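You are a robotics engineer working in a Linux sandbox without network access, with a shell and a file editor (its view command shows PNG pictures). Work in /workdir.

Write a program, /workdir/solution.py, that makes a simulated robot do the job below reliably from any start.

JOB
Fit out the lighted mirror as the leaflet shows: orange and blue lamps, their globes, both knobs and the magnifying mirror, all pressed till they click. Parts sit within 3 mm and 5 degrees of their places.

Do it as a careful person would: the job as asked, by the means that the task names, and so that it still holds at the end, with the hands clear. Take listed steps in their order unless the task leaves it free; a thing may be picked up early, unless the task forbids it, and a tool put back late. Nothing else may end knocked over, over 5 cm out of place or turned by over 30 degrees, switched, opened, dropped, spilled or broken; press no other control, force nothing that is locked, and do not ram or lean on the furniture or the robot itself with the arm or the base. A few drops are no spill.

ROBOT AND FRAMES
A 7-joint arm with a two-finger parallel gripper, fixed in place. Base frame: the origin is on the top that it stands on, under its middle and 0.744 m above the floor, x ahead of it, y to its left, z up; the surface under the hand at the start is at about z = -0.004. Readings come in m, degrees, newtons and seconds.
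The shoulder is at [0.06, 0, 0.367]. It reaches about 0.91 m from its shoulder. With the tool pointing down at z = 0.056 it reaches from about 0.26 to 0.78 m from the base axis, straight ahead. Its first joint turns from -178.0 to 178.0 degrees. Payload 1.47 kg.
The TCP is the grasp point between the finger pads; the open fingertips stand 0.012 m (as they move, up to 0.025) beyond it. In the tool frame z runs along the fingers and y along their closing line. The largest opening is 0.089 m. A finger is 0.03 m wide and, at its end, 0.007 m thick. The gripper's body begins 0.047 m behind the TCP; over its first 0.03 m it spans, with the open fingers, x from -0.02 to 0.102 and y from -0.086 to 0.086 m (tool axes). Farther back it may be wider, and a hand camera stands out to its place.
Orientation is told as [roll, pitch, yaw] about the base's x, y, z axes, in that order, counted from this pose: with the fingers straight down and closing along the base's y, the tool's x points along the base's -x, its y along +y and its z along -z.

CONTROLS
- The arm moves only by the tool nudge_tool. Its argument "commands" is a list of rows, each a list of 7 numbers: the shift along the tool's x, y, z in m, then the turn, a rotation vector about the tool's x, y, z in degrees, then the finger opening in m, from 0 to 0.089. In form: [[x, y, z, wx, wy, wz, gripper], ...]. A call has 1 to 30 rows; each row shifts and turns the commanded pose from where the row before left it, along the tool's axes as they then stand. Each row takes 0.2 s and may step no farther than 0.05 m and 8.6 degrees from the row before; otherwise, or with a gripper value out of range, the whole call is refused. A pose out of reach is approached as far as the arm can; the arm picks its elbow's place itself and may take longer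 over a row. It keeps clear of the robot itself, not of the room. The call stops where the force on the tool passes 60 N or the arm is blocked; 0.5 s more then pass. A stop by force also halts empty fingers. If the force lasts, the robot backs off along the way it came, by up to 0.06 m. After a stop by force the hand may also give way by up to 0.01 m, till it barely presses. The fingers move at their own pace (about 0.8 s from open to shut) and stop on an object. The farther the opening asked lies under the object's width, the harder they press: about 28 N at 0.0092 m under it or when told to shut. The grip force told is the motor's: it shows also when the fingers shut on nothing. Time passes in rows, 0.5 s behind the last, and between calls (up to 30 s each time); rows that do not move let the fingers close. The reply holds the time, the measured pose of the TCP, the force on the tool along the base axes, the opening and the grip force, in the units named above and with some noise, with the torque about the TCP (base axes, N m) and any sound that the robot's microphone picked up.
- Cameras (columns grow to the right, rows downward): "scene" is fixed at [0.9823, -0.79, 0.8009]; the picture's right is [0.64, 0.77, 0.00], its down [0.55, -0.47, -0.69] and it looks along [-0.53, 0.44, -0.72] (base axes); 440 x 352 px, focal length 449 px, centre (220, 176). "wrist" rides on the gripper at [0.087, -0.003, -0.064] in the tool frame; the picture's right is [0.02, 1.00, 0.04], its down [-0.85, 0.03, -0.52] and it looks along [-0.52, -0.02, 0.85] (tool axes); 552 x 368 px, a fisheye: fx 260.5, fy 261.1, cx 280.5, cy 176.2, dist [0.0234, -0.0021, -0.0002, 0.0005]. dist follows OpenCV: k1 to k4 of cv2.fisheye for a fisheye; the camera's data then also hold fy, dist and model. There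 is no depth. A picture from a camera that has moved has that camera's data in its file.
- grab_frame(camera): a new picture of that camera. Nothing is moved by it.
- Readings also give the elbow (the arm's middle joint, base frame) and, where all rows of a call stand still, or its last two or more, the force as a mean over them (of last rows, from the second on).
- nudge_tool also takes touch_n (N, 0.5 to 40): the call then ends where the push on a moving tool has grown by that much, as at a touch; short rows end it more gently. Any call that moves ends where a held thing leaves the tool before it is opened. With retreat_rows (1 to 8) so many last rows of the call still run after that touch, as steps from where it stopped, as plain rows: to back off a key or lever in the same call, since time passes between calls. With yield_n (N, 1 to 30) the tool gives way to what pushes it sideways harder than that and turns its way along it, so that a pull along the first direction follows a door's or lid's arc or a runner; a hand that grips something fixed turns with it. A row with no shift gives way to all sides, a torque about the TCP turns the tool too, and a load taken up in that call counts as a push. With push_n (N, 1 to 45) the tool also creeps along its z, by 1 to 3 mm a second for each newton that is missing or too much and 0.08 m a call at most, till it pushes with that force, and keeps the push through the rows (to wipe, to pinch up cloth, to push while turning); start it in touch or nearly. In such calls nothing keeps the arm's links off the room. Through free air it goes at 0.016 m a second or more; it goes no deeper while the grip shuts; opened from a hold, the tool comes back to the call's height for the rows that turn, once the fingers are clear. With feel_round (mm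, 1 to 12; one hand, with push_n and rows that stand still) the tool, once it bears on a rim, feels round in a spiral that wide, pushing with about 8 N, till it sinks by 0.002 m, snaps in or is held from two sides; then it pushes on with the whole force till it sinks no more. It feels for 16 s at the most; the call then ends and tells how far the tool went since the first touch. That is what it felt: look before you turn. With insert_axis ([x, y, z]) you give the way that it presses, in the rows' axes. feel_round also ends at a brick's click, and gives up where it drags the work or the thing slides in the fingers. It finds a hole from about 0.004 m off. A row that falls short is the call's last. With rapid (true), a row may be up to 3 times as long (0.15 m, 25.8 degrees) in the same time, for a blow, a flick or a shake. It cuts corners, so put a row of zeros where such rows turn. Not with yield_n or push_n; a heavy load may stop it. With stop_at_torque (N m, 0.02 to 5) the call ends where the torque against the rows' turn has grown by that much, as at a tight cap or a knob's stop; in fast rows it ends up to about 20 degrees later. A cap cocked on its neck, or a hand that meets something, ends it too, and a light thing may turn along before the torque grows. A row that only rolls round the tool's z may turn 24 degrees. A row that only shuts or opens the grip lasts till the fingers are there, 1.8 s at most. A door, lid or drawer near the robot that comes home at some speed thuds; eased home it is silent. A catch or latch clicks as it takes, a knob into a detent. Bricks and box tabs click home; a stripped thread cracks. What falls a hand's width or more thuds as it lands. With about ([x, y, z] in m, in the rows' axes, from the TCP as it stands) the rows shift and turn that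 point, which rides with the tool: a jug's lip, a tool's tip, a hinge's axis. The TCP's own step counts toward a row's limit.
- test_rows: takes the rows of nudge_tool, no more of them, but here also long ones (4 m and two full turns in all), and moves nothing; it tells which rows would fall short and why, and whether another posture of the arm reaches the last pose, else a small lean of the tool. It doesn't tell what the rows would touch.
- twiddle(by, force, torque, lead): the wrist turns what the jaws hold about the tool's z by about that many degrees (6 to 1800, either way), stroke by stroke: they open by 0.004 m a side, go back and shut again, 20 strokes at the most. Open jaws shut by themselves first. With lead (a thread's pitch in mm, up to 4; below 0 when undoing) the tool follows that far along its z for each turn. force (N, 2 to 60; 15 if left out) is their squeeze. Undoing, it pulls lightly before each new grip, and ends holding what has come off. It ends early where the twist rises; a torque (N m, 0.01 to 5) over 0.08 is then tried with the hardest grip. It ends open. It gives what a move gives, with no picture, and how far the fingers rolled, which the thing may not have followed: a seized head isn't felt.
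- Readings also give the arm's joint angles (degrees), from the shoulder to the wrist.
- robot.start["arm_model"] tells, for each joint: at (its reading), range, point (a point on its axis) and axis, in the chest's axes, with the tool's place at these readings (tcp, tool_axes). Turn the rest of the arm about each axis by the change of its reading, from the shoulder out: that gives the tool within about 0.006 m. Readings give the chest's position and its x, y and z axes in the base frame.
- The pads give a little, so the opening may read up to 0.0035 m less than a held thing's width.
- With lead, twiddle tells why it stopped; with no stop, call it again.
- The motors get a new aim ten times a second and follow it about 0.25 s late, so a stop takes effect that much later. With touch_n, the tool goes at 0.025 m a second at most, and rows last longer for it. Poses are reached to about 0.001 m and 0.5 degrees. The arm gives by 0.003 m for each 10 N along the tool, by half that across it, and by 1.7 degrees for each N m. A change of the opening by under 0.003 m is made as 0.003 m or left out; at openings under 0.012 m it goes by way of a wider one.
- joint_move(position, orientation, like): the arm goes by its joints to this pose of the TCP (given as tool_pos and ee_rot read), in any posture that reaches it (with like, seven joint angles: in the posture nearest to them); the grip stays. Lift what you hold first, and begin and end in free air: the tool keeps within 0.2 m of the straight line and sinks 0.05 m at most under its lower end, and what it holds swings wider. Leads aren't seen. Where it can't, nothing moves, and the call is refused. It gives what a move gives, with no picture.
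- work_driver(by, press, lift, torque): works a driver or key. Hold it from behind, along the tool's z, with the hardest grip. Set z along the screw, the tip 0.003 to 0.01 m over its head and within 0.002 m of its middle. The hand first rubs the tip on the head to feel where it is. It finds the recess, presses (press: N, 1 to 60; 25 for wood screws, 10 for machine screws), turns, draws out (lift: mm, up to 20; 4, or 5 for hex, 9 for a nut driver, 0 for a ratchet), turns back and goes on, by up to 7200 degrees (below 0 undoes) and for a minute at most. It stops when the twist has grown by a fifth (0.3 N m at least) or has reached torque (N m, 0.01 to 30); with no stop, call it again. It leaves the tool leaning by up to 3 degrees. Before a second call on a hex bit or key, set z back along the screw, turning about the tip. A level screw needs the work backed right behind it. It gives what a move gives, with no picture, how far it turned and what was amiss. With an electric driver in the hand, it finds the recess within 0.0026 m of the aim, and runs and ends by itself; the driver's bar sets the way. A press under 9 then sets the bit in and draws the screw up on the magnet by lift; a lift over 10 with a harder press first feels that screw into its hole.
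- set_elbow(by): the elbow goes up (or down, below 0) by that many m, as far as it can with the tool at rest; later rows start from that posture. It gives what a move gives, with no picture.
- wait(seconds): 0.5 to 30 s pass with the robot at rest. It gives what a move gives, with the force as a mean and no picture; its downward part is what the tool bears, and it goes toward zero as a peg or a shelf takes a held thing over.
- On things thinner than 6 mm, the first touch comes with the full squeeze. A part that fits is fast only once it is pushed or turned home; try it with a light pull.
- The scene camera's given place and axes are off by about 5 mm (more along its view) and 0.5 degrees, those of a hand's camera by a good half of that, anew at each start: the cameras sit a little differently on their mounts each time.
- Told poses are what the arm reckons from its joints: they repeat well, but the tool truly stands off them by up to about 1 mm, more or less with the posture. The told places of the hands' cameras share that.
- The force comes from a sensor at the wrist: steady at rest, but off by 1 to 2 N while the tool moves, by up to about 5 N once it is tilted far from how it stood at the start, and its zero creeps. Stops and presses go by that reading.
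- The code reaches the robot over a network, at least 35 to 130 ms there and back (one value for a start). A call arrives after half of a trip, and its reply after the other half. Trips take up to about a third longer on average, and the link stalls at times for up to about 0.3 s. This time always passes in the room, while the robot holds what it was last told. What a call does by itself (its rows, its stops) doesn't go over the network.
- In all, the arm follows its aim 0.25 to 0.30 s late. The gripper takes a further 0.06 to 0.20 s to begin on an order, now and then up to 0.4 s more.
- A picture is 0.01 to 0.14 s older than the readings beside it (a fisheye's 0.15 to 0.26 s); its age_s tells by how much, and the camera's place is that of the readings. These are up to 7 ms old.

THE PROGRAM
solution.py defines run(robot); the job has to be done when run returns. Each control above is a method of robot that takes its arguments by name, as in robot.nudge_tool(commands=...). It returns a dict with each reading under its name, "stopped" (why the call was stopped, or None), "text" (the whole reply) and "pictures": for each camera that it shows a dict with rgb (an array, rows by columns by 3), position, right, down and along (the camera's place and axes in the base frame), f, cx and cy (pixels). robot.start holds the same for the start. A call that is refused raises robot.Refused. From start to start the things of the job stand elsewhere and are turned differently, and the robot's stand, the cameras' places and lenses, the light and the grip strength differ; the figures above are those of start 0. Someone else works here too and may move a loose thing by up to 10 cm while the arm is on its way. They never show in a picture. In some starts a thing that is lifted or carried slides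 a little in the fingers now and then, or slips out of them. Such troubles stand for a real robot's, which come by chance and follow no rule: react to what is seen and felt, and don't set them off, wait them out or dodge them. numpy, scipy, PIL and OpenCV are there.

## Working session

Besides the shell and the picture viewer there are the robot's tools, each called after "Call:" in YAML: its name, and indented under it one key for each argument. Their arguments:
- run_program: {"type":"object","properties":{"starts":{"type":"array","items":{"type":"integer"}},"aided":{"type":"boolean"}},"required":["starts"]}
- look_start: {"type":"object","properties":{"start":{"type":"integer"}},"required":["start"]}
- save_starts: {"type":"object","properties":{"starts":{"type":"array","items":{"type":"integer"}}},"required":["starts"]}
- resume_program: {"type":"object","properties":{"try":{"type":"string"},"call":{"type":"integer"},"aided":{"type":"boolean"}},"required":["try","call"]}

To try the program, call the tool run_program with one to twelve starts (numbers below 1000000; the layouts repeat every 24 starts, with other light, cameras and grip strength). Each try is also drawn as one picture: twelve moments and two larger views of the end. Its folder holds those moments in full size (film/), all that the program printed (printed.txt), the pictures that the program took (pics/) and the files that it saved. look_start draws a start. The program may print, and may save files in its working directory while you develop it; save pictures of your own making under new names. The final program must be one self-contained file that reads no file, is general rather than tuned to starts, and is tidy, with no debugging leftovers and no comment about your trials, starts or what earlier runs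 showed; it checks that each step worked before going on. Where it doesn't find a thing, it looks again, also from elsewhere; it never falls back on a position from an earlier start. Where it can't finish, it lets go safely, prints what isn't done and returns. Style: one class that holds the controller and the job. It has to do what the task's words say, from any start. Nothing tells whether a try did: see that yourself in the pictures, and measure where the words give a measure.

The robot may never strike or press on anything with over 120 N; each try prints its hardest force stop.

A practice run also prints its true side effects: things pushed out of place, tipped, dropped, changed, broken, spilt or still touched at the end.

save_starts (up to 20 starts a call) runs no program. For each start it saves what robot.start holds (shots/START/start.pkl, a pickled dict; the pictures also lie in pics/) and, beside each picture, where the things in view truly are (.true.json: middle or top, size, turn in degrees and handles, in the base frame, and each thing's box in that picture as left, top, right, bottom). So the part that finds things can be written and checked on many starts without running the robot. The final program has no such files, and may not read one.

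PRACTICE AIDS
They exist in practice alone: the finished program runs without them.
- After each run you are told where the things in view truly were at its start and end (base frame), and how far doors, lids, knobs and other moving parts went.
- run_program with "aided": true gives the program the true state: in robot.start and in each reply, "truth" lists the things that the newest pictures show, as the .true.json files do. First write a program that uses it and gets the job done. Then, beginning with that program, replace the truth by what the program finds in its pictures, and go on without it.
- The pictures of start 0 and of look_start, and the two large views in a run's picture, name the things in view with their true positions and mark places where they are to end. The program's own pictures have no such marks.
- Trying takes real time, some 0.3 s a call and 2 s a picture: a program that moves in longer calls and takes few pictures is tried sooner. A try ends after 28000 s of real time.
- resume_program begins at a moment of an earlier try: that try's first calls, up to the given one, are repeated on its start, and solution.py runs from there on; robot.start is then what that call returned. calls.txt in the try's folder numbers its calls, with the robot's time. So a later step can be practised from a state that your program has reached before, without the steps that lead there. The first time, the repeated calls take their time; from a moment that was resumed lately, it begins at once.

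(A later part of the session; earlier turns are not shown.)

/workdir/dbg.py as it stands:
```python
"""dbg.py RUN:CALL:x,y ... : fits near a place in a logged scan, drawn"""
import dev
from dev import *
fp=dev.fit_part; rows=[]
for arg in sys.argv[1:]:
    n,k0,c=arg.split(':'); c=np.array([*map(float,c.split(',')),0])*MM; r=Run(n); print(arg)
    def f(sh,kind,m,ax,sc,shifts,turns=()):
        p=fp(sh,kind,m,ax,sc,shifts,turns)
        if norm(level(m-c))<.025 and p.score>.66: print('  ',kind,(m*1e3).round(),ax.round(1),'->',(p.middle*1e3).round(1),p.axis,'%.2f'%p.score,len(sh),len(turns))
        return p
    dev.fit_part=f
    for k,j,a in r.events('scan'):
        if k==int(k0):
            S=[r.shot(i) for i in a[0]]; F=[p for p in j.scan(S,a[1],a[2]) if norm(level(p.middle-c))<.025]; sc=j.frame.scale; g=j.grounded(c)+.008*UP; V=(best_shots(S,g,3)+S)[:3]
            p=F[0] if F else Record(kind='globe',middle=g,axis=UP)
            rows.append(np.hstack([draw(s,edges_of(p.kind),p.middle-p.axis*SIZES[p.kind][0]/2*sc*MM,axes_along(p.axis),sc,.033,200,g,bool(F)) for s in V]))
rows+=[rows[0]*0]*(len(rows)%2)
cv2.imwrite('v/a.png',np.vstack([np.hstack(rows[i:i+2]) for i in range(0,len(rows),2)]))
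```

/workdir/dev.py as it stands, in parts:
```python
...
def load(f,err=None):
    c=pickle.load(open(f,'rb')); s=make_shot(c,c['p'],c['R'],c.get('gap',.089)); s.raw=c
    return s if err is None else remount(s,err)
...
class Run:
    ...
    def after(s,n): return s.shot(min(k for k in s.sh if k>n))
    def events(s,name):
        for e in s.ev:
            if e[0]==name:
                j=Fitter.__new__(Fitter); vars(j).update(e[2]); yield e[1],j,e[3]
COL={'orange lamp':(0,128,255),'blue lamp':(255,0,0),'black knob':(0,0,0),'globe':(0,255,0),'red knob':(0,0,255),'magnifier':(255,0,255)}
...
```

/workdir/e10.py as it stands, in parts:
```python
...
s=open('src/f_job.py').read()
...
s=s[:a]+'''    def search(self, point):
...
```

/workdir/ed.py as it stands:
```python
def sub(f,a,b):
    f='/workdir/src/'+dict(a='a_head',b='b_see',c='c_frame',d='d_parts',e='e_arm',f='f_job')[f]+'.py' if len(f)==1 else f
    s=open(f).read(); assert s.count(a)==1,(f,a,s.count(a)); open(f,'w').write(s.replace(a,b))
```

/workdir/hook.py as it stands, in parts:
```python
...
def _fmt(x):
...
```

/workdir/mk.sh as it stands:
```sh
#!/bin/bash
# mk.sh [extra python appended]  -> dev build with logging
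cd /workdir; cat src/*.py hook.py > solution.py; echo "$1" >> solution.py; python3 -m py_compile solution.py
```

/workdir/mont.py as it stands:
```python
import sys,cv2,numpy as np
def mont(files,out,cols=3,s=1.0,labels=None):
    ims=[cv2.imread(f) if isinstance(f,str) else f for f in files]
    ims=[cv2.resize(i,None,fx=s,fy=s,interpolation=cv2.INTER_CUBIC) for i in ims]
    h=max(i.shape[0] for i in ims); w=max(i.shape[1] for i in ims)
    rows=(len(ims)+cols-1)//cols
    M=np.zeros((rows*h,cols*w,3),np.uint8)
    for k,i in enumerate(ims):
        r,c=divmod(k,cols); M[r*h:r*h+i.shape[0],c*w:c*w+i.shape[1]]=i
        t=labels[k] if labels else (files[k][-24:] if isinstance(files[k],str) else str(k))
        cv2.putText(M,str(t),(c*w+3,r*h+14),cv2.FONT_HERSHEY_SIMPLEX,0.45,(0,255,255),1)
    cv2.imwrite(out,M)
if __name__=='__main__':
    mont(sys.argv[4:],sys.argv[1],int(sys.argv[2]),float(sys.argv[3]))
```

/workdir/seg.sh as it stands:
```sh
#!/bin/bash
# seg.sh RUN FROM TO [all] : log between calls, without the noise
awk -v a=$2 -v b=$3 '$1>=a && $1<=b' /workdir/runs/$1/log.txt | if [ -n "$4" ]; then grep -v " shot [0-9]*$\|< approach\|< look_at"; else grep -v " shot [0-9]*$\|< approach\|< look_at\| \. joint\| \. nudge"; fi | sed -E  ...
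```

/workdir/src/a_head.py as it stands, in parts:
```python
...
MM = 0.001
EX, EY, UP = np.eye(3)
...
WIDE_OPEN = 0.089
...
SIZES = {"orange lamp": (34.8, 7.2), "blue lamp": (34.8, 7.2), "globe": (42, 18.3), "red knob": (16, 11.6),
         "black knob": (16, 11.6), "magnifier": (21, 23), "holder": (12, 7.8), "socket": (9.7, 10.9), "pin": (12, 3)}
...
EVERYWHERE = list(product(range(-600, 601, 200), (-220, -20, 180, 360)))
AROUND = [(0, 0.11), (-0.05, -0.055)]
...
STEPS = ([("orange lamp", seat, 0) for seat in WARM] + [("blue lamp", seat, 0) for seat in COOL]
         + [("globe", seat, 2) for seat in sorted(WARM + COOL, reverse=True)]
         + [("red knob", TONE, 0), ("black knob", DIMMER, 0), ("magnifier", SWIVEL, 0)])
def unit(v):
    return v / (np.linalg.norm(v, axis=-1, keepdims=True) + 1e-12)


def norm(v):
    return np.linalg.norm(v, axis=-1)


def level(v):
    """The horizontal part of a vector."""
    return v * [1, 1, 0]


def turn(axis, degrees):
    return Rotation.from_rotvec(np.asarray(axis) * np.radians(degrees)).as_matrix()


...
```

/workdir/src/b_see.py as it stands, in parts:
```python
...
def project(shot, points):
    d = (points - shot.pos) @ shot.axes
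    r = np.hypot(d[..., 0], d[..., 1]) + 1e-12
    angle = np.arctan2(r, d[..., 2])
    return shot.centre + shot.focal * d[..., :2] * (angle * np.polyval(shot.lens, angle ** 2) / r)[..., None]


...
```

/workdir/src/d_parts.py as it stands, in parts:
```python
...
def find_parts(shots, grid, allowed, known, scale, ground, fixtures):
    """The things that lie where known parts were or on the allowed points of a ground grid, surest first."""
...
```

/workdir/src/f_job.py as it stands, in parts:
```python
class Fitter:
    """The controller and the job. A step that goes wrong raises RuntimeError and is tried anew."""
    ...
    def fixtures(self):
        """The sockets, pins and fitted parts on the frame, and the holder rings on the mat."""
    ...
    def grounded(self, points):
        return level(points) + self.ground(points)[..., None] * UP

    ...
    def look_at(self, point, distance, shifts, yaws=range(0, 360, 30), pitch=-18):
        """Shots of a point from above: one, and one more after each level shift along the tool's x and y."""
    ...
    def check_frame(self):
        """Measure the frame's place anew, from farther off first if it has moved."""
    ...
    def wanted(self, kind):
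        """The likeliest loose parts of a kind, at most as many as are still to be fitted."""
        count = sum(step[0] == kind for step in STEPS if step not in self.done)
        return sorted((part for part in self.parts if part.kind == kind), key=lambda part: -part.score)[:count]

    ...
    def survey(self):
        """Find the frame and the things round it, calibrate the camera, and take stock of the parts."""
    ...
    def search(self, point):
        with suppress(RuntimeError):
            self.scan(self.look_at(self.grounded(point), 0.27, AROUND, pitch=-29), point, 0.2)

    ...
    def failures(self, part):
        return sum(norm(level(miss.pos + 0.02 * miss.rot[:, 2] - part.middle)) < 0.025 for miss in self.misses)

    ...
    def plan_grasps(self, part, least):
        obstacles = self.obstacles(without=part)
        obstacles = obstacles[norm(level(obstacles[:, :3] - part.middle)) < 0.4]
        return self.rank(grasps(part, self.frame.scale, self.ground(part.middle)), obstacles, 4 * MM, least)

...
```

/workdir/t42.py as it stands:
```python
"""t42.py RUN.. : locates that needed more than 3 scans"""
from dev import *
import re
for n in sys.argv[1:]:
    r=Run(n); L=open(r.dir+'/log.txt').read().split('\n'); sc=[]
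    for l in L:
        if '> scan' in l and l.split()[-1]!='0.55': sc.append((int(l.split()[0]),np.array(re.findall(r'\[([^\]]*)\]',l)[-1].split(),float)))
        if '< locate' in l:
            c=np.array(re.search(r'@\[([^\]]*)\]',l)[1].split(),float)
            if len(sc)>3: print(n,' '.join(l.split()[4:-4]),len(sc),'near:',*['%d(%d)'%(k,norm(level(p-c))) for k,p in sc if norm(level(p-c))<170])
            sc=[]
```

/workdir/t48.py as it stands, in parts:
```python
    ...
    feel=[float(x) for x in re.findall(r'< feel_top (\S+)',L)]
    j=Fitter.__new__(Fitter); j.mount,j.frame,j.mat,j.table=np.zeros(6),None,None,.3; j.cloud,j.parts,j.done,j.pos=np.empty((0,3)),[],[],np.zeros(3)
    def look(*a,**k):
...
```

View /workdir/v/a.png

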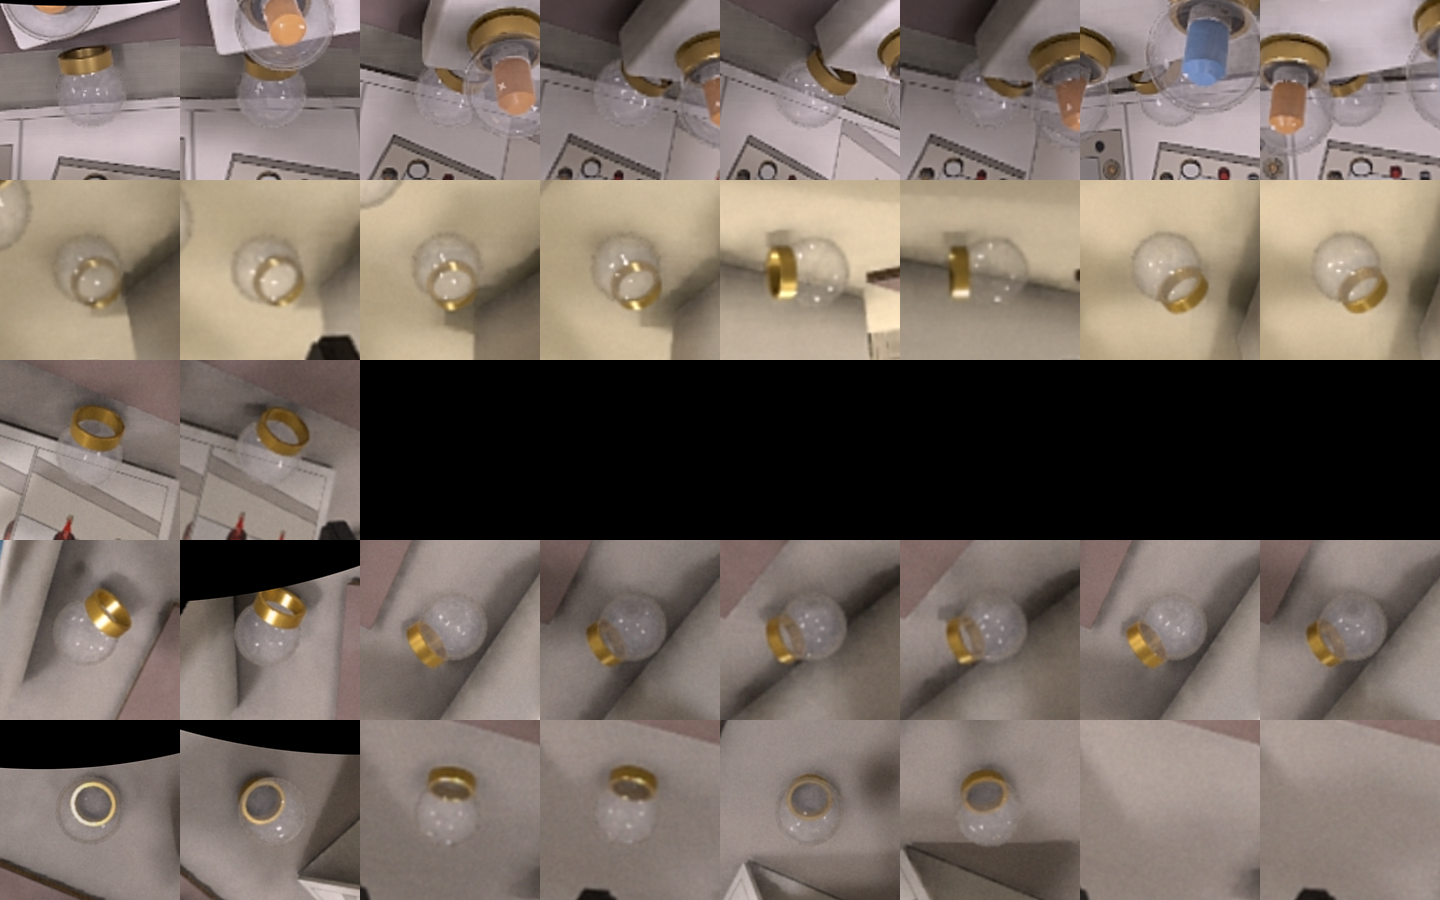

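```bash
cd /workdir; sed -i 's/p.score>.66/p.score>.5/' dbg.py; python3 dbg.py 033_start16:1109:288,-310 033_start16:1118:288,-310 033_start16:1154:288,-310 033_start12:889:117,-734 033_start12:937:117,-734 033_start12:951:117,-734 | awk '/^033/{print;next}{print | "sort -k1,1 >/dev/null"; if ($1=="globe") print}' | sed 's/  */ /g' | cut -c1-100 | awk '/^033/{if(b)print b; b="";m=0;print;next}{s=$(NF-2); if(s>m){m=s;b=$0}}END{print b}'; grep "> scan" runs/033_start16/log.txt | awk '$1>1100 && $1<1200' | sed 's/  */ /g'| cut -c1-90; grep "globe@\[ *11[0-9.]* *-73" runs/033_start12/log.txt | sed 's/  */ /g' | cut -c1-90; python3 - <<'E'
from dev import *
L=pickle.load(open('v/low.pkl','rb')); import re
for kind in ('black knob','red knob','magnifier'):
    T,F={},{}
    for name,n,rad,p in L:
        if p.kind!=kind or name=='032_start16': continue
        real=[np.array([*map(float,m.split())])*MM for m in re.findall(r'< locate \[%s@\[(.*?)\]'%kind,open(f'runs/{name}/log.txt').read())]
        (T if any(norm(x-p.middle)<.015 for x in real) else F).setdefault(rad,[]).append(round(float(p.score),2))
    for rad in (.11,.2,.55): print(kind,rad,'true',len(T.get(rad,[])),sorted(T.get(rad,[]))[:8],'false',len(F.get(rad,[])),sorted(F.get(rad,[]))[::-1][:10])
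print({x[0] for x in L})
E
```

```text
033_start16:1109:288,-310
 globe [ 291. -312. 16.] [-1. -0.1 0.2] -> [ 290.2 -312. 18.4] [-0.94 -0.11 0.31] 0.68 3 2
033_start16:1118:288,-310
033_start16:1154:288,-310
 globe [ 290. -307. 16.] [-1. 0.2 0.2] -> [ 290.2 -306.9 17.8] [-0.96 0.14 0.23] 0.57 3 2
033_start12:889:117,-734
 globe [ 118. -738. 12.] [ 0.9 0.3 -0. ] -> [ 115.9 -734.8 11.9] [ 0.81 0.58 -0.02] 0.75 3 1
033_start12:937:117,-734
 globe [ 115. -734. 12.] [ 0.8 0.6 -0. ] -> [ 116.6 -733.3 11.9] [ 0.79 0.62 -0.02] 0.81 3 1
033_start12:951:117,-734
 globe [ 122. -738. 12.] [ 0.7 0.7 -0. ] -> [ 119.3 -736.5 12. ] [0.69 0.72 0.01] 0.86 3 2
1109 2478 > scan [shot1103, shot1106, shot1109] [ 289.8 -311.7 16.5] 0.11
1118 2499 > scan [shot1112, shot1115, shot1118] [ 289.8 -311.7 16.5] 0.2
1127 2574 > scan [shot1121, shot1124, shot1127] [ 449.2 -188.8 31.6] 0.2
1136 2617 > scan [shot1130, shot1133, shot1136] [ 485.4 -388.8 31.6] 0.2
1145 2687 > scan [shot1139, shot1142, shot1145] [ 649.2 -152.5 31.6] 0.2
1154 2726 > scan [shot1148, shot1151, shot1154] [ 249.1 -225. 31.6] 0.2
1163 2767 > scan [shot1157, shot1160, shot1163] [ 685.5 -352.6 31.6] 0.2
1173 2798 > scan [shot1167, shot1170, shot1173] [ 285.3 -425.1 31.6] 0.2
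1183 2873 > scan [shot1177, shot1180, shot1183] [412.9 11.3 31.6] 0.2
1193 2892 > scan [shot1187, shot1190, shot1193] [ 521.6 -588.9 31.6] 0.2
 889 2461 globe@[ 115.9 -734.8 11.9] ax[81 58 -2] s0.75 l0.00
 937 2582 globe@[ 116.3 -733.6 11.9] ax[79 61 -2] s0.81 l0.00
1095 2993 globe@[ 117.2 -733.1 11.9] ax[78 63 -2] s0.85 l0.00
1095 2993 < locate [globe@[ 117.2 -733.1 11.9] ax[78 63 -2] s0.85 l0.00, [shot1089, shot10
black knob 0.11 true 47 [0.72, 0.76, 0.81, 0.83, 0.83, 0.85, 0.87, 0.87] false 4 [0.74, 0.67, 0.66, 0.63]
black knob 0.2 true 17 [0.82, 0.85, 0.9, 0.9, 0.92, 0.92, 0.93, 0.93] false 15 [0.87, 0.83, 0.73, 0.7, 0.69, 0.67, 0.66, 0.66, 0.65, 0.65]
black knob 0.55 true 11 [0.73, 0.84, 0.87, 0.89, 0.9, 0.93, 0.94, 0.94] false 1 [0.64]
red knob 0.11 true 36 [0.89, 0.9, 0.9, 0.9, 0.91, 0.91, 0.93, 0.93] false 13 [0.8, 0.76, 0.76, 0.75, 0.74, 0.73, 0.72, 0.71, 0.71, 0.7]
red knob 0.2 true 13 [0.91, 0.93, 0.93, 0.93, 0.94, 0.94, 0.94, 0.94] false 20 [0.86, 0.85, 0.83, 0.83, 0.82, 0.82, 0.81, 0.79, 0.78, 0.77]
red knob 0.55 true 11 [0.95, 0.95, 0.95, 0.95, 0.95, 0.95, 0.95, 0.95] false 22 [0.93, 0.93, 0.91, 0.9, 0.88, 0.87, 0.86, 0.86, 0.85, 0.85]
magnifier 0.11 true 52 [0.8, 0.84, 0.84, 0.88, 0.88, 0.89, 0.89, 0.89] false 0 []
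magnifier 0.2 true 18 [0.75, 0.77, 0.79, 0.82, 0.83, 0.83, 0.85, 0.85] false 4 [0.65, 0.64, 0.62, 0.62]
magnifier 0.55 true 11 [0.88, 0.91, 0.91, 0.92, 0.95, 0.95, 0.95, 0.96] false 0 []
{'032_start16', '029_start2', '029_start6', '032_start19', '032_start9', '029_start7', '031_start8', '032_start21', '029_start4', '032_start3', '031_start10', '032_start23'}
```

View /workdir/v/a.png

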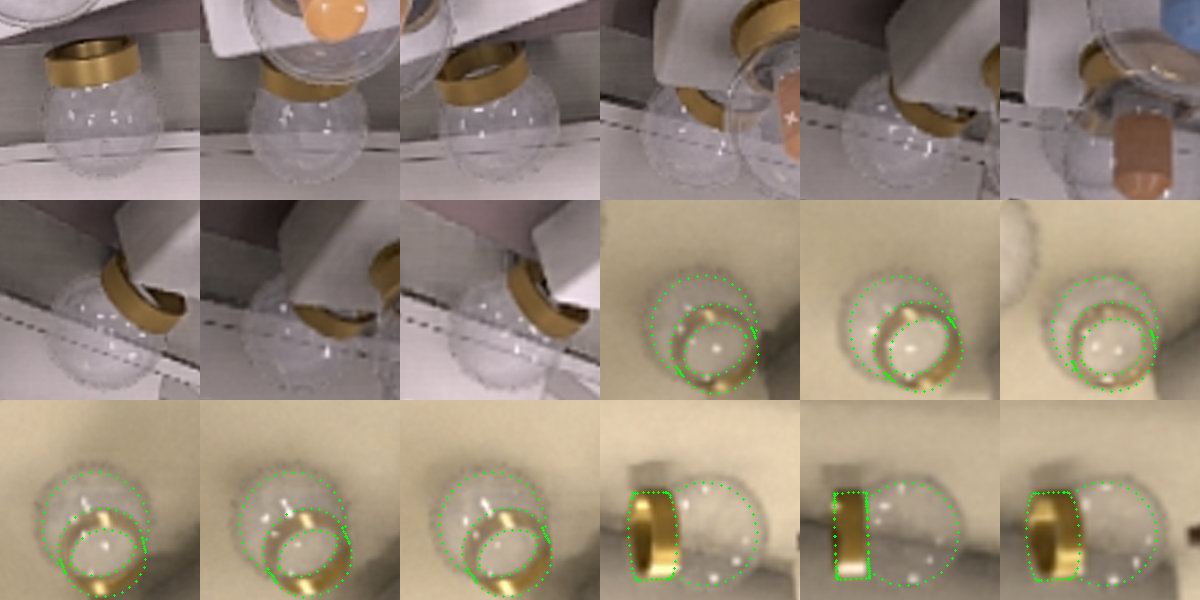

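```bash
cd /workdir; python3 t42.py 033_start{12,13,17,20,1,15,22} | cut -c1-150; grep -v "look_at\|shot\|joint" runs/033_start13/log.txt | awk '$1>1140 && $1<1330' | grep -A7 "< approach.*gap[45]" | grep -v "fit fit\|> take\|! pick" | sed 's/  */ /g' | cut -c1-110 | head -44; cat > t51.py <<'E'
from dev import *
r=Run('033_start13'); C=np.array([361,-661,12])*MM
n,j,a=[e for e in r.events('pick') if e[0]<1167][-1]; ims=[]
for k in (1124,1162,1199,1275):
    s=r.after(k-1); im=s.raw['rgb'][...,::-1].copy(); cl=j.cloud; d=norm(level(cl-C))
    for p in project(s,cl[d<.12]): cv2.circle(im,tuple(p.astype(int).tolist()),1,(0,0,255),-1)
    ims.append(im)
print((cl[np.argsort(d)[:10]]*1e3).round().astype(int).tolist())
cv2.imwrite('v/a.png',np.vstack([np.hstack(ims[:2]),np.hstack(ims[2:])]))
E
python3 t51.py
```

```text
033_start12 [blue lamp@[521.8 -68.6 5.7] ax[ -5 91 -42] s0.73 32 near: 689(42) 698(169) 1009(42) 1018(7)
033_start12 [globe@[ 230.3 -398.4 22.8] ax[ 0 0 100] s0.79 9 near: 1569(21) 1642(0)
1164 2726 < approach pose[ 366.1 -653.9 32.7] yaw57 pitch54 roll0 gap52 cost12.0 room-3.4
1167 2734 . nudge [ 367. -653.3 82.4] F [-0.9 1.4 1.3] g52.8 STOP
1167 2734 ! take the fingers didn't get down to the part
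1167 2734 > recover [globe, [106, 24.2], 2]
--
1201 2817 < approach pose[ 366.7 -653.6 32.2] yaw-212 pitch13 roll25 gap41 cost12.3 room-4.0
1204 2825 . nudge [ 366.3 -653.7 51.8] F [-1. 0.6 -0.7] g40.8 STOP
1204 2825 ! take the fingers didn't get down to the part
1204 2825 > recover [globe, [106, 24.2], 2]
--
1238 2913 < approach pose[ 366.7 -654.1 32.2] yaw-32 pitch-13 roll-25 gap41 cost13.6 room-4.4
1241 2917 . nudge [ 367.3 -654. 51.8] F [-0.9 0.7 -0.8] g40.8 STOP
1241 2917 ! take the fingers didn't get down to the part
1241 2917 > recover [globe, [106, 24.2], 2]
--
1277 2992 < approach pose[ 366.5 -654.5 32.7] yaw57 pitch54 roll0 gap52 cost15.4 room-3.9
1280 3001 . nudge [ 366.4 -655.2 82.2] F [-0.7 -1.3 -0.7] g52.4 STOP
1280 3001 ! take the fingers didn't get down to the part
1280 3001 > recover [globe, [106, 24.2], 2]
--
1313 3074 < approach pose[ 364.6 -657.2 29.7] yaw-122 pitch-24 roll0 gap52 cost17.1 room-11.1
1316 3084 . nudge [ 364.6 -657.4 35.6] F [-1.1 -0.4 -0.5] g52.4 
1317 3086 . nudge [ 364.4 -657.7 30.4] F [-1.4 -0.9 -0.6] g52.4 
1318 3087 . nudge [ 364.8 -657.3 30. ] F [-0.8 -0.6 -0.5] g42.4 
1319 3089 . nudge [ 364.8 -657. 42.8] F [-0.9 -0.3 -0.6] g42.4 
--
1321 3096 < approach pose[ 384. -525.7 38.5] yaw-90 pitch-15 roll0 gap48 cost0.5 room13.2
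1322 3098 . nudge [ 384.1 -525.7 46.6] F [-0.7 0.2 -1.2] g42.4 
1323 3102 . nudge [ 384. -526.1 39. ] F [-0.8 0. -0.7] g42.4 STOP
1324 3104 . nudge [ 384.2 -526.1 38.9] F [-0.8 0.1 -0.7] g48.0 
1325 3105 . nudge [ 384.1 -525.2 89.2] F [-0.7 0.1 -0.8] g48.0 
1325 3105 > check_frame
1326 3106 . nudge [ 384.1 -525.5 89.2] F [-0.8 0.4 -0.8] g88.4 
1326 3106 > approach [pose[ 527.3 -251.5 219.3] yaw-120 pitch-18 roll0 gap89 cost5.3 room20.0..150]
[[368, -685, 84], [376, -683, 81], [348, -691, 80], [343, -689, 84], [381, -690, 83], [366, -696, 80], [355, -696, 80], [377, -696, 80], [389, -688, 84], [343, -698, 70]]
```

View /workdir/v/a.png

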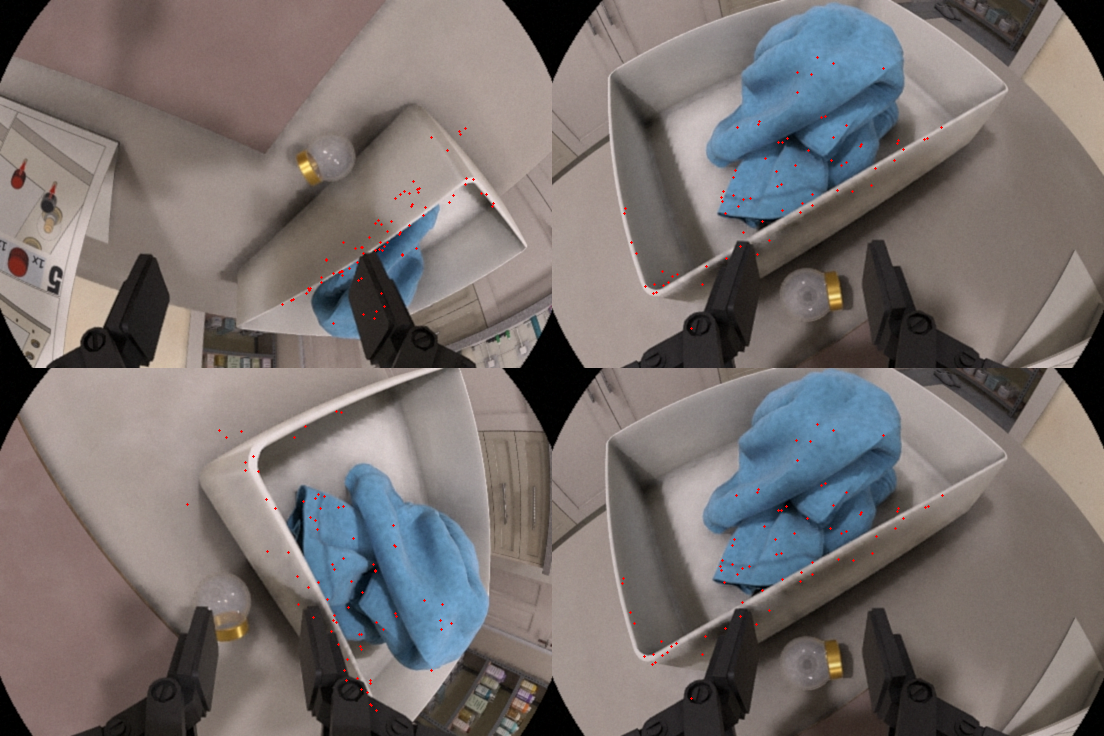

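```bash
cd /workdir; grep "blue lamp@\[ *52[0-9.]* *-[67]\|globe@\[ *2[23][0-9.]* *-39" runs/033_start12/log.txt | sed 's/  */ /g' | cut -c1-90; python3 dbg.py 033_start12:689:522,-69 033_start12:1009:522,-69 033_start12:1018:522,-69 033_start12:1569:230,-398 | sed 's/  */ /g' | cut -c1-100 | awk '/^033/{print;next} $(NF-2)>.6'
```

```text
 209 570 globe@[ 230.5 -398.4 22.8] ax[ 0 0 100] s0.76 l0.00
 286 774 blue lamp@[527.1 -73.5 0.5] ax[-34 94 0] s0.80 l0.00
 754 1878 globe@[ 230.1 -398.5 22.8] ax[ 0 0 100] s0.74 l0.00
1018 2815 blue lamp@[521.8 -68.6 5.7] ax[ -5 91 -42] s0.73 l0.00
1018 2815 < locate [blue lamp@[521.8 -68.6 5.7] ax[ -5 91 -42] s0.73 l0.00, [shot1012, sho
1633 4206 globe@[ 230.3 -398.5 22.8] ax[ 0 0 100] s0.67 l0.00
1642 4233 globe@[ 230.3 -398.4 22.8] ax[ 0 0 100] s0.79 l0.00
1642 4233 < locate [globe@[ 230.3 -398.4 22.8] ax[ 0 0 100] s0.79 l0.00, [shot1636, shot16
033_start12:689:522,-69
033_start12:1009:522,-69
 blue lamp [519. -64. 5.] [0.5 0.8 0.4] -> [523.6 -63.2 4.9] [0.82 0.39 0.42] 0.83 3 1
 blue lamp [515. -66. 1.] [0.5 0.9 0. ] -> [514.4 -66.3 0.5] [0.64 0.77 0. ] 0.78 3 1
 blue lamp [516. -67. 1.] [0.2 1. 0. ] -> [515.6 -67.2 0.5] [0.42 0.91 0. ] 0.76 3 1
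 blue lamp [521. -68. 6.] [ 0.2 0.9 -0.4] -> [521.3 -68.5 5.7] [-0.05 0.9 -0.42] 0.80 3 1
 blue lamp [514. -66. 1.] [0.6 0.8 0. ] -> [516.6 -64.9 1.2] [0.77 0.58 0.25] 0.79 3 2
033_start12:1018:522,-69
 blue lamp [521. -64. 5.] [0.2 0.9 0.4] -> [522.7 -63.8 4.9] [0.47 0.77 0.42] 0.65 3 1
 blue lamp [519. -68. 1.] [0.2 1. 0. ] -> [518.8 -68.3 0.5] [0.21 0.98 0. ] 0.67 3 1
 blue lamp [517. -67. 1.] [0.5 0.9 0. ] -> [518.8 -68.3 0.5] [0.21 0.98 0. ] 0.67 3 1
 blue lamp [522. -69. 6.] [-0.2 0.9 -0.4] -> [521.8 -68.6 5.7] [-0.05 0.91 -0.42] 0.81 3 1
 blue lamp [522. -69. 6.] [-0. 0.9 -0.4] -> [521.9 -68.7 6. ] [-0.06 0.88 -0.47] 0.81 3 2
 blue lamp [520. -68. 5.] [0.5 0.8 0.4] -> [522.8 -63.6 4.9] [0.49 0.77 0.42] 0.65 3 1
 blue lamp [519. -68. 1.] [0.2 1. 0. ] -> [518.8 -68.4 0.5] [0.21 0.98 0. ] 0.67 3 1
 blue lamp [517. -69. 1.] [0.5 0.9 0. ] -> [518.8 -68.3 0.5] [0.21 0.98 0. ] 0.67 3 1
 blue lamp [522. -69. 6.] [-0.2 0.9 -0.4] -> [521.8 -68.6 5.7] [-0.05 0.91 -0.42] 0.81 3 1
 blue lamp [522. -69. 6.] [-0. 0.9 -0.4] -> [521.8 -68.7 6. ] [-0.06 0.88 -0.47] 0.81 3 2
033_start12:1569:230,-398
```

View /workdir/v/a.png

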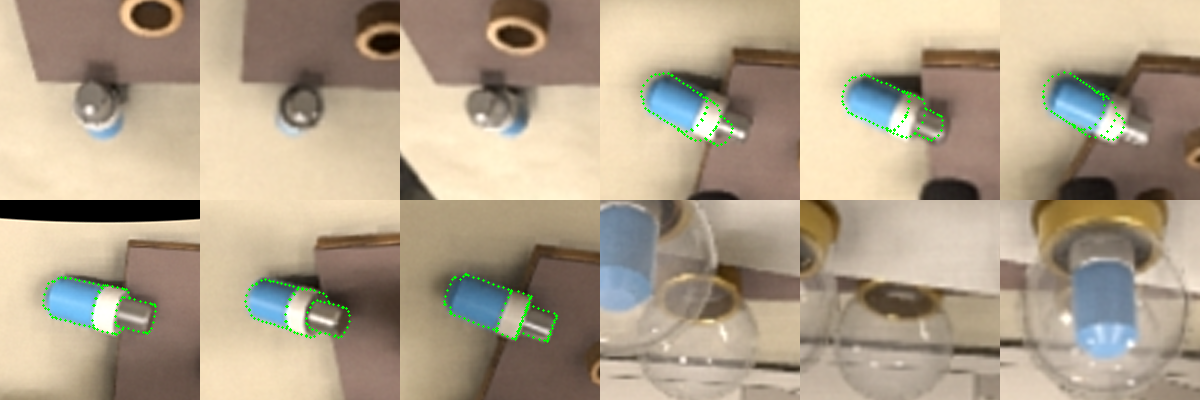

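```bash
cd /workdir; ./seg.sh 033_start12 672 730 | grep -v "fit fit" | cut -c1-125 | head -30; echo ...;  ./seg.sh 033_start12 1558 1580 | cut -c1-125; grep "> scan" runs/033_start12/log.txt | awk '$1<700' | sed 's/  */ /g; s/\[shot[^]]*\]//' | cut -d' ' -f2,5- | tr '\n' ';'
```

```text
672 < feel_top 0.0635
676 < press True
676 < fasten [blue lamp, [-106, 24.2], 0]
676 > fit_next
676 > check_frame
676 > look_at [ 389. -436.1 26.7] 0.28 []
677 > approach [pose[ 333.8 -464.6 219.2] yaw30 pitch-18 roll0 gap89 cost5.2 room20.0..144]
680 > pick [blue lamp, [106, 24.2], 0]
680 > locate blue lamp
680 > look_at [490.6 -40.1 -6.8] 0.27 [[0, 0.11], [-0.05, -0.055]]
680 > approach [pose[ 542.6 -178.6 122.5] yaw90 pitch-29 roll0 gap89 cost5.2 room20.0..146]
689 > scan [shot683, shot686, shot689] [490.6 -40.1 26.7] 0.2
689 black knob@[453.8 -85.8 9.5] ax[ 0 0 100] s0.94 l0.00
689 > look_at [690.8 -80.6 -6.8] 0.27 [[0, 0.11], [-0.05, -0.055]]
689 > approach [pose[ 666.6 -226.5 122.5] yaw59 pitch-29 roll0 gap89 cost5.2 room20.0..116]
698 > scan [shot692, shot695, shot698] [690.8 -80.6 26.7] 0.2
698 > look_at [ 450.1 -240.3 1.4] 0.27 [[0, 0.11], [-0.05, -0.055]]
698 > approach [pose[ 425.9 -386.2 130.6] yaw59 pitch-29 roll0 gap89 cost5.2 room20.0..138]
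707 > scan [shot701, shot704, shot707] [ 450.1 -240.3 26.7] 0.2
707 black knob@[455.7 -80.8 9.5] ax[ 0 0 100] s0.89 l0.00
707 red knob@[ 336. -196. 9.5] ax[ 0 0 100] s0.88 l0.00
707 magnifier@[ 302. -238.7 12.1] ax[ 0 0 100] s0.82 l0.00
707 black knob@[461.5 -61.6 1.4] ax[ 0 0 100] s0.80 l0.00
707 > look_at [531.2 160.1 -6.8] 0.27 [[0, 0.11], [-0.05, -0.055]]
707 > approach [pose[583.2 21.6 122.5] yaw90 pitch-29 roll0 gap89 cost5.2 room20.0..144]
716 > scan [shot710, shot713, shot716] [531.2 160.1 26.7] 0.2
716 > look_at [ 650.3 -280.8 -6.8] 0.27 [[0, 0.11], [-0.05, -0.055]]
716 > approach [pose[ 556.4 -395.1 122.5] yaw30 pitch-29 roll0 gap89 cost5.3 room20.0..106]
725 > scan [shot719, shot722, shot725] [ 650.3 -280.8 26.7] 0.2
725 > look_at [290.4 0.4 -6.8] 0.27 [[0, 0.11], [-0.05, -0.055]]
...
1560 > scan [shot1554, shot1557, shot1560] [ 168.4 -599.3 26.7] 0.2
1560 > look_at [ 209.2 -399.2 -6.8] 0.27 [[0, 0.11], [-0.05, -0.055]]
1560 > approach [pose[ 347.8 -347.2 122.5] yaw-180 pitch-29 roll0 gap89 cost5.2 room20.0..92]
1569 > scan [shot1563, shot1566, shot1569] [ 209.2 -399.2 26.7] 0.2
1569 magnifier@[ 302.1 -238.5 12.1] ax[ 0 0 100] s0.77 l0.00
1569 > look_at [ 368.5 -640.2 1.4] 0.27 [[0, 0.11], [-0.05, -0.055]]
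1569 > approach [pose[ 392.7 -494.2 130.6] yaw-120 pitch-28 roll0 gap89 cost5.2 room20.0..61]
1578 > scan [shot1572, shot1575, shot1578] [ 368.5 -640.2 26.7] 0.2
1578 > look_at [ 409.4 -440.1 26.7] 0.27 [[0, 0.11], [-0.05, -0.055]]
1578 > approach [pose[ 503.3 -325.8 156. ] yaw-150 pitch-29 roll0 gap89 cost5.2 room20.0..122]
209 scan  [ 339.5 -425.7 26.7] 0.55;223 scan  [ 260. -114.3 8.7] 0.11;266 scan  [ 348.4 -113. 8.7] 0.11;286 scan  [ 341. -103. 126.6] 0.2;299 scan  [ 486.5 -158.2 8.7] 0.11;342 scan  [ 250.6 -164.2 8.7] 0.11;374 scan  [ 431.8 -261.7 8.3] 0.11;429 scan  [ 533.1 -135.1 8.7] 0.11;488 scan  [308.2 -6.5 0.5] 0.11;532 scan  [527.1 -73.5 0.5] 0.11;541 scan  [527.1 -73.5 0.5] 0.2;550 scan  [ 393.1 -100.8 8.7] 0.11;610 scan  [267.2 -37.6 0.5] 0.11;642 scan  [ 357.2 -112.2 8.4] 0.11;689 scan  [490.6 -40.1 26.7] 0.2;698 scan  [690.8 -80.6 26.7] 0.2;
```

```bash
cd /workdir; grep -n -A14 "def look_at" src_v1/f_job.py | grep -n "def look_at\|rot\|middle"; grep -A3 "^def tool" src_v1/a_head.py; grep -A14 "def look_at" src_v2/f_job.py | grep "def look_at\|middle ="; python3 - <<'E'
from dev import *
r=Run('033_start12')
for n,j,a in list(r.events('scan'))[1:4]+[e for e in r.events('scan') if e[0] in (532,689)]:
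    print(n,a[2],[(int(np.degrees(np.arccos(unit(np.array(r.sh[i]['position'])-j.grounded(a[1]))[2]))),int(r.sh[i]['position'][2]*1e3),int(np.degrees(np.arccos(-r.sh[i]['along'][2])))) for i in a[0]])
E
```

```text
1:171:    def look_at(self, point, distance, shifts, yaws=range(0, 360, 30), pitch=-5):
8:178-            rot = tool(yaw, pitch + lean)
9:179-            middle = point - rot @ (CAMERA + distance * farther * np.array([-0.3, 0, 0.95]))
10:180-            stops = middle + (ways - ways.mean(0)) @ tool(yaw, 0).T
11:181-            if all(self.hand_room(Record(pos=pos, rot=rot, gap=WIDE_OPEN), obstacles) > 0.012 for pos in stops[1:]):
12:182-                poses.append(Record(pos=stops[0], rot=rot, gap=WIDE_OPEN, stops=stops,
def tool(yaw, pitch):
    """Tool axes: the wrist leans toward the heading yaw by pitch, which lifts the camera on the far side."""
    return turn(UP, yaw) @ turn(EY, pitch) @ FINGERS_DOWN

    def look_at(self, point, distance, shifts, yaws=range(0, 360, 30), pitch=-18):
            middle = point - rot @ (CAMERA + distance * farther * turn(EY, np.clip(pitch + lean, -29, -9)) @ UP)
223 0.11 [(43, 156, 53), (42, 156, 53), (28, 156, 53)]
266 0.11 [(43, 156, 53), (42, 156, 53), (28, 156, 53)]
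286 0.2 [(61, 143, 65), (61, 143, 65), (55, 143, 65)]
532 0.11 [(43, 147, 53), (42, 147, 53), (28, 147, 53)]
689 0.2 [(61, 135, 65), (61, 134, 65), (55, 135, 65)]
```

```bash
cd /workdir; grep -l "pitch=-18\|-29, -9" *.py runs/*/solution.py | sed 's/_start.*//' | sort -u | tr '\n' ' '; echo; for r in 024 025 026 027 028; do ls -d runs/${r}_* | tr '\n' ' '; grep -h "def look_at\|middle = point - rot" $(ls runs/${r}_*/solution.py | head -1) | cut -c1-130; done; cat ev.py; cat x3.py
```

```text
runs/027 runs/028 runs/029 runs/030 runs/031 runs/032 runs/033 solution.py 
runs/024_start0     def look_at(self, point, distance, shifts, yaws=range(0, 360, 30), pitch=-5):
            middle = point - rot @ (CAMERA + distance * farther * np.array([-0.3, 0, 0.95]))
runs/025_start0     def look_at(self, point, distance, shifts, yaws=range(0, 360, 30), pitch=-5):
            middle = point - rot @ (CAMERA + distance * farther * np.array([-0.3, 0, 0.95]))
runs/026_start1 runs/026_start12 runs/026_start15 runs/026_start22     def look_at(self, point, distance, shifts, yaws=range(0, 360, 30), pitch=-15):
            middle = point - rot @ (CAMERA + distance * farther * np.array([-0.3, 0, 0.95]))
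runs/027_start13 runs/027_start18 runs/027_start3 runs/027_start9     def look_at(self, point, distance, shifts, yaws=range(0, 360, 30), pitch=-18):
            middle = point - rot @ (CAMERA + distance * farther * turn(EY, np.clip(pitch + lean, -29, -9)) @ UP)
runs/028_start13 runs/028_start18 runs/028_start3 runs/028_start9     def look_at(self, point, distance, shifts, yaws=range(0, 360, 30), pitch=-18):
            middle = point - rot @ (CAMERA + distance * farther * turn(EY, np.clip(pitch + lean, -29, -9)) @ UP)
"""ev.py survey|close RUN.. : redo logged scans with the current code and compare with the truth"""
import os; os.environ['OMP_NUM_THREADS']=os.environ['OPENBLAS_NUM_THREADS']='1'
from dev import *
from multiprocessing import Pool
NAME={'warm lamp':'orange lamp','cool lamp':'blue lamp','lamp globe':'globe'}
def kind_of(t):
    n=t['name']; return NAME.get(n) or ('magnifier' if 'magn' in n else 'red knob' if 'tone' in n else 'black knob' if 'dimmer' in n else None)
def work(name):
    cv2.setNumThreads(1); r=Run(name); out=[]; rows=[]
    for n,j,a in r.events('scan'):
        if (a[2]>.3)!=(sys.argv[1]=='survey'): continue
        S=[r.shot(k) for k in a[0]]; T=[]
        for s in S[::-1]:
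            T+=[t for t in s.raw['truth'] if kind_of(t) and all(t['name']!=u['name'] or norm(np.subtract(t['centre'],u['centre']))>.003 for u in T)]
        T=[t for t in T if not any(d[0]==kind_of(t) and norm(j.standing(*d).middle-t['centre'])<.012 for d in j.done)]
        t0=time.time(); F=j.scan(S,a[1],a[2]); used=[]
        for t in T:
            c=np.array(t['centre']); d=norm(level(c-a[1])); m=[p for p in F if p.kind==kind_of(t) and norm(p.middle-c)<.007]; used+=m
            if m:
                p=m[0]; tilt=np.degrees(np.arccos(p.axis[2]))-t['tilt']; rows.append((p.kind,d,*(p.middle-c)*1e3,tilt,(heading(p.axis)-t['yaw'])%180-90 if t['tilt']>40 else 0,p.score,0,t['tilt']))
                if abs(tilt)>(20 if a[2]>.3 else 6): out.append('%d POSE %s %s true tilt %d got %d d%d'%(n,p.kind,c*1e3,t['tilt'],tilt+t['tilt'],d*1e3))
            elif d<a[2]-.02: out.append('%d MISS %s %s tilt %d d%d'%(n,kind_of(t),c*1e3,t['tilt'],d*1e3))
        out+=['%d FALSE %s %s az%.1f s%.2f'%(n,p.kind,(p.middle*1e3).round(),p.axis[2],p.score) for p in F if not any(p is u for u in used)]
    return name,out,rows
if __name__=='__main__':
    R=[]
    for name,out,rows in Pool(2).map(work,sys.argv[2:],1):
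        R+=rows
        for o in out:
            if not ('FALSE' in o and 'az1.0' in o and 'lamp' not in o and float(o[-4:])>(.77 if 'globe' in o else .9)): print(name[-3:],o)
    for k in sorted({r[0] for r in R}):
        X=np.array([r[1:] for r in R if r[0]==k and (r[1]<.02 or sys.argv[1]=='survey')])
        if len(X): print(k,len(X),'mean',X[:,1:6].mean(0),'sd',X[:,1:6].std(0),'score',np.percentile(X[:,6],[0,10,50]))
def _run(self):
    self.survey(); todo=list(self.parts); steps={s[0]:s for s in STEPS[::-1]}
    for t in self.robot.start['truth']:
        k={'warm lamp':'orange lamp','cool lamp':'blue lamp','lamp globe':'globe'}.get(t['name'])
        if k and not any(p.kind==k and norm(p.middle-t['centre'])<.012 for p in todo): todo.append(Record(kind=k,middle=np.array(t['centre']),axis=UP)); print('missed',_fmt(todo[-1]))
    while todo:
        p=todo.pop(int(np.argmin([norm(q.middle-self.pos) for q in todo])))
        try:
            sh=self.look_at(p.middle,.18,AROUND); f=[q for q in self.scan(sh,p.middle,.05) if q.kind==p.kind and norm(q.middle-p.middle)<.01]
            if not f: print('gone',_fmt(p)); continue
            poses=self.plan_grasps(f[0],MM); d=self.direct(poses,steps[p.kind])
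            if not d: print('indirect' if poses else 'NOGRASP',_fmt(f[0]))
            if poses:
                self.grip((d+poses)[0].gap); self.approach((d+poses)[:1]); q=f[0]; s=self.shoot()
                seen=fit_part([s],q.kind,q.middle,q.axis,self.frame.scale,1.5*axes_along(unit(q.middle-s.pos)).T[:2]); LOG('precheck',q.kind,'%.2f'%seen.score,(seen.middle-q.middle)*1e3)
        except RuntimeError as e: print('ERR',_fmt(p),e)
    print(*[sum(p.kind==k for p in self.parts) for k in steps])
Fitter.run=_run
```

```bash
cd /workdir; rm -rf src_v3; cp -r src src_v3; cat > e13.py <<'E'
from ed import sub
sub('a','''CAMERA = np.array([0.087, -0.003, -0.064])
''','''CAMERA, GAZE = np.array([0.087, -0.003, -0.064]), np.array([-0.375, 0, 0.927])
''')
sub('f','pitch=-18):','pitch=15):')
sub('f','turn(EY, np.clip(pitch + lean, -29, -9)) @ UP)','GAZE)')
sub('f','[bearing + 180], pitch=-25)','[bearing + 180], pitch=22)')
sub('f','''(0.045, -0.045)], pitch=-5)
                   for spot in ((250, 200), (0, 300), (-300, 200))]''','''(0.045, -0.045)], pitch=22)
                   for spot in ((250, 230), (0, 300), (-300, 260))]''')
sub('f','0.27, AROUND, pitch=-29)','0.27, AROUND, pitch=22)')
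sub('a','''SPOTS = [("red knob", "red", 0, 11, 8, 0.4, 0.76)''','''SPOTS = [("red knob", "red", 0, 11, 8, 0.4, 0.86)''')
sub('d','''def find_parts(shots, grid, allowed, known, scale, ground, fixtures):''','''def find_parts(shots, grid, allowed, known, scale, ground, fixtures, lenience):''')
sub('d','''                if part.score > good and not fixed:''','''                expected = any(old.kind == kind and norm(old.middle - part.middle) < 6 * MM for old in known)
                if part.score > good - max(lenience, 0.06 * expected) and not fixed:''')
sub('f','self.ground, self.fixtures())','self.ground, self.fixtures(), self.lenience)')
sub('f','''        self.opening, self.held, self.clicked, self.leeway = WIDE_OPEN, None, False, 0
''','''        self.opening, self.held, self.clicked, self.leeway, self.lenience = WIDE_OPEN, None, False, 0, 0
''')
sub('f','''                self.search(places.pop(0))
                continue
            spot = min(parts, key=self.failures).middle
''','''                if len(places) <= len(EVERYWHERE):
                    self.lenience = 0.09
                self.search(places.pop(0))
                continue
            spot = min(parts, key=lambda part: self.failures(part) + norm(part.middle - self.frame.pos)).middle
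''')
sub('f','''        kind = steps[0][0]
''','''        kind, self.lenience = steps[0][0], 0
''')
sub('e','''        holds.append((part.axis, length, 0, 1.5))
''','''        holds.append((part.axis, length, 0, 1.5))
        holds += [(turn(UP, skew) @ unit(level(part.axis)), 1.03 * length, -3 * MM, 7)
                  for skew in (-60, -30, 30, 60) if part.kind == "globe"]
''')
E
python3 e13.py; sed -i 's/j=Fitter.__new__(Fitter); vars(j)/j=Fitter.__new__(Fitter); j.lenience=0; vars(j)/' dev.py; sed -i 's/j=Fitter.__new__(Fitter);/j=Fitter.__new__(Fitter); j.lenience=0;/' t48.py; cat > x6.py <<'E'
def _run(self):
    self.survey(); todo=[p for k in {s[0] for s in STEPS} for p in self.wanted(k)]
    todo+=[p for p in self.parts if not any(p is q for q in todo)][:1]
    for t in self.robot.start['truth']:
        k={'warm lamp':'orange lamp','cool lamp':'blue lamp','lamp globe':'globe'}.get(t['name'])
        if k and not any(p.kind==k and norm(p.middle-t['centre'])<.012 for p in todo): todo.append(Record(kind=k,middle=np.array(t['centre']),axis=UP)); print('missed',_fmt(todo[-1]))
    print(*[sum(p.kind==k for p in self.parts) for k in SIZES][:6])
    self.check_frame()
    while todo:
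        p=todo.pop(int(np.argmin([norm(q.middle-self.pos) for q in todo])))
        for i,pitch in enumerate((22,7,-8)):
            try:
                sh=self.look_at(p.middle,.17,AROUND,pitch=pitch)
                _EV.append(('scan',_N[0],_copy.deepcopy({n:v for n,v in vars(self).items() if n!='robot'}),[[s.n for s in sh],p.middle,.03+i*1e-4]))
            except RuntimeError as e: print('ERR',_fmt(p),e)
Fitter.run=_run
E
./mk.sh "$(cat x6.py)"; python3 - <<'E'
from dev import *
r=Run('033_start13')
n,j,a=[e for e in r.events('pick') if e[0]<1167][-1]; j.misses=[]
p=min(j.parts,key=lambda p:norm(p.middle-[.361,-.661,0]))
for q in j.plan_grasps(p,MM)[:3]: print(q.pos,q.rot[:,1],q.rot[:,2],q.gap,q.cost,q.room)
r=Run('033_start16')
for n,j,a in [e for e in r.events('pick') if 600<e[0]<1109][::3]:
  p=min(j.parts,key=lambda p:norm(p.middle-[.288,-.31,0])); print(n,len(j.done))
  for q in j.plan_grasps(p,-5*MM)[:2]: print(q.pos,q.rot[:,1],q.rot[:,2],q.gap,q.cost,q.room)
E
```

```text
[ 0.36 -0.66  0.03] [ 0.99 -0.1   0.  ] [-0.03 -0.26 -0.97] 0.05390330555960224 9.94496865636151 0.0018226413919014573
[ 0.36 -0.66  0.03] [-0.99  0.1   0.  ] [-0.05 -0.5  -0.87] 0.05390330555960224 10.841503943407115 0.001003204400104889
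[ 0.36 -0.65  0.03] [ 0.99 -0.1   0.  ] [-0.04 -0.42 -0.91] 0.05390330555960224 10.87161342963904 0.001003204400104903
624 8
[ 0.29 -0.31  0.03] [ 0.07 -1.    0.  ] [ 0.  0. -1.] 0.0492116533270867 0.4819840547860832 0.004938004372578277
[ 0.29 -0.31  0.03] [-0.07  1.    0.  ] [-0.5  -0.04 -0.87] 0.0492116533270867 1.0512475113027706 0.004504430510101547
840 11
[ 0.29 -0.31  0.03] [ 0.07 -1.    0.  ] [ 0.  0. -1.] 0.0492116533270867 0.30052899300012537 0.004938004372578277
[ 0.29 -0.31  0.04] [ 0.07 -1.    0.  ] [ 0.  0. -1.] 0.0492116533270867 1.2101136858389145 0.004938004372578277
1048 14
[ 0.29 -0.31  0.03] [ 0.07 -1.    0.  ] [ 0.  0. -1.] 0.0492116533270867 0.47384187485306317 0.004938004372578277
[ 0.29 -0.31  0.04] [ 0.07 -1.    0.  ] [ 0.  0. -1.] 0.0492116533270867 1.3834269125893015 0.004938004372578277
```

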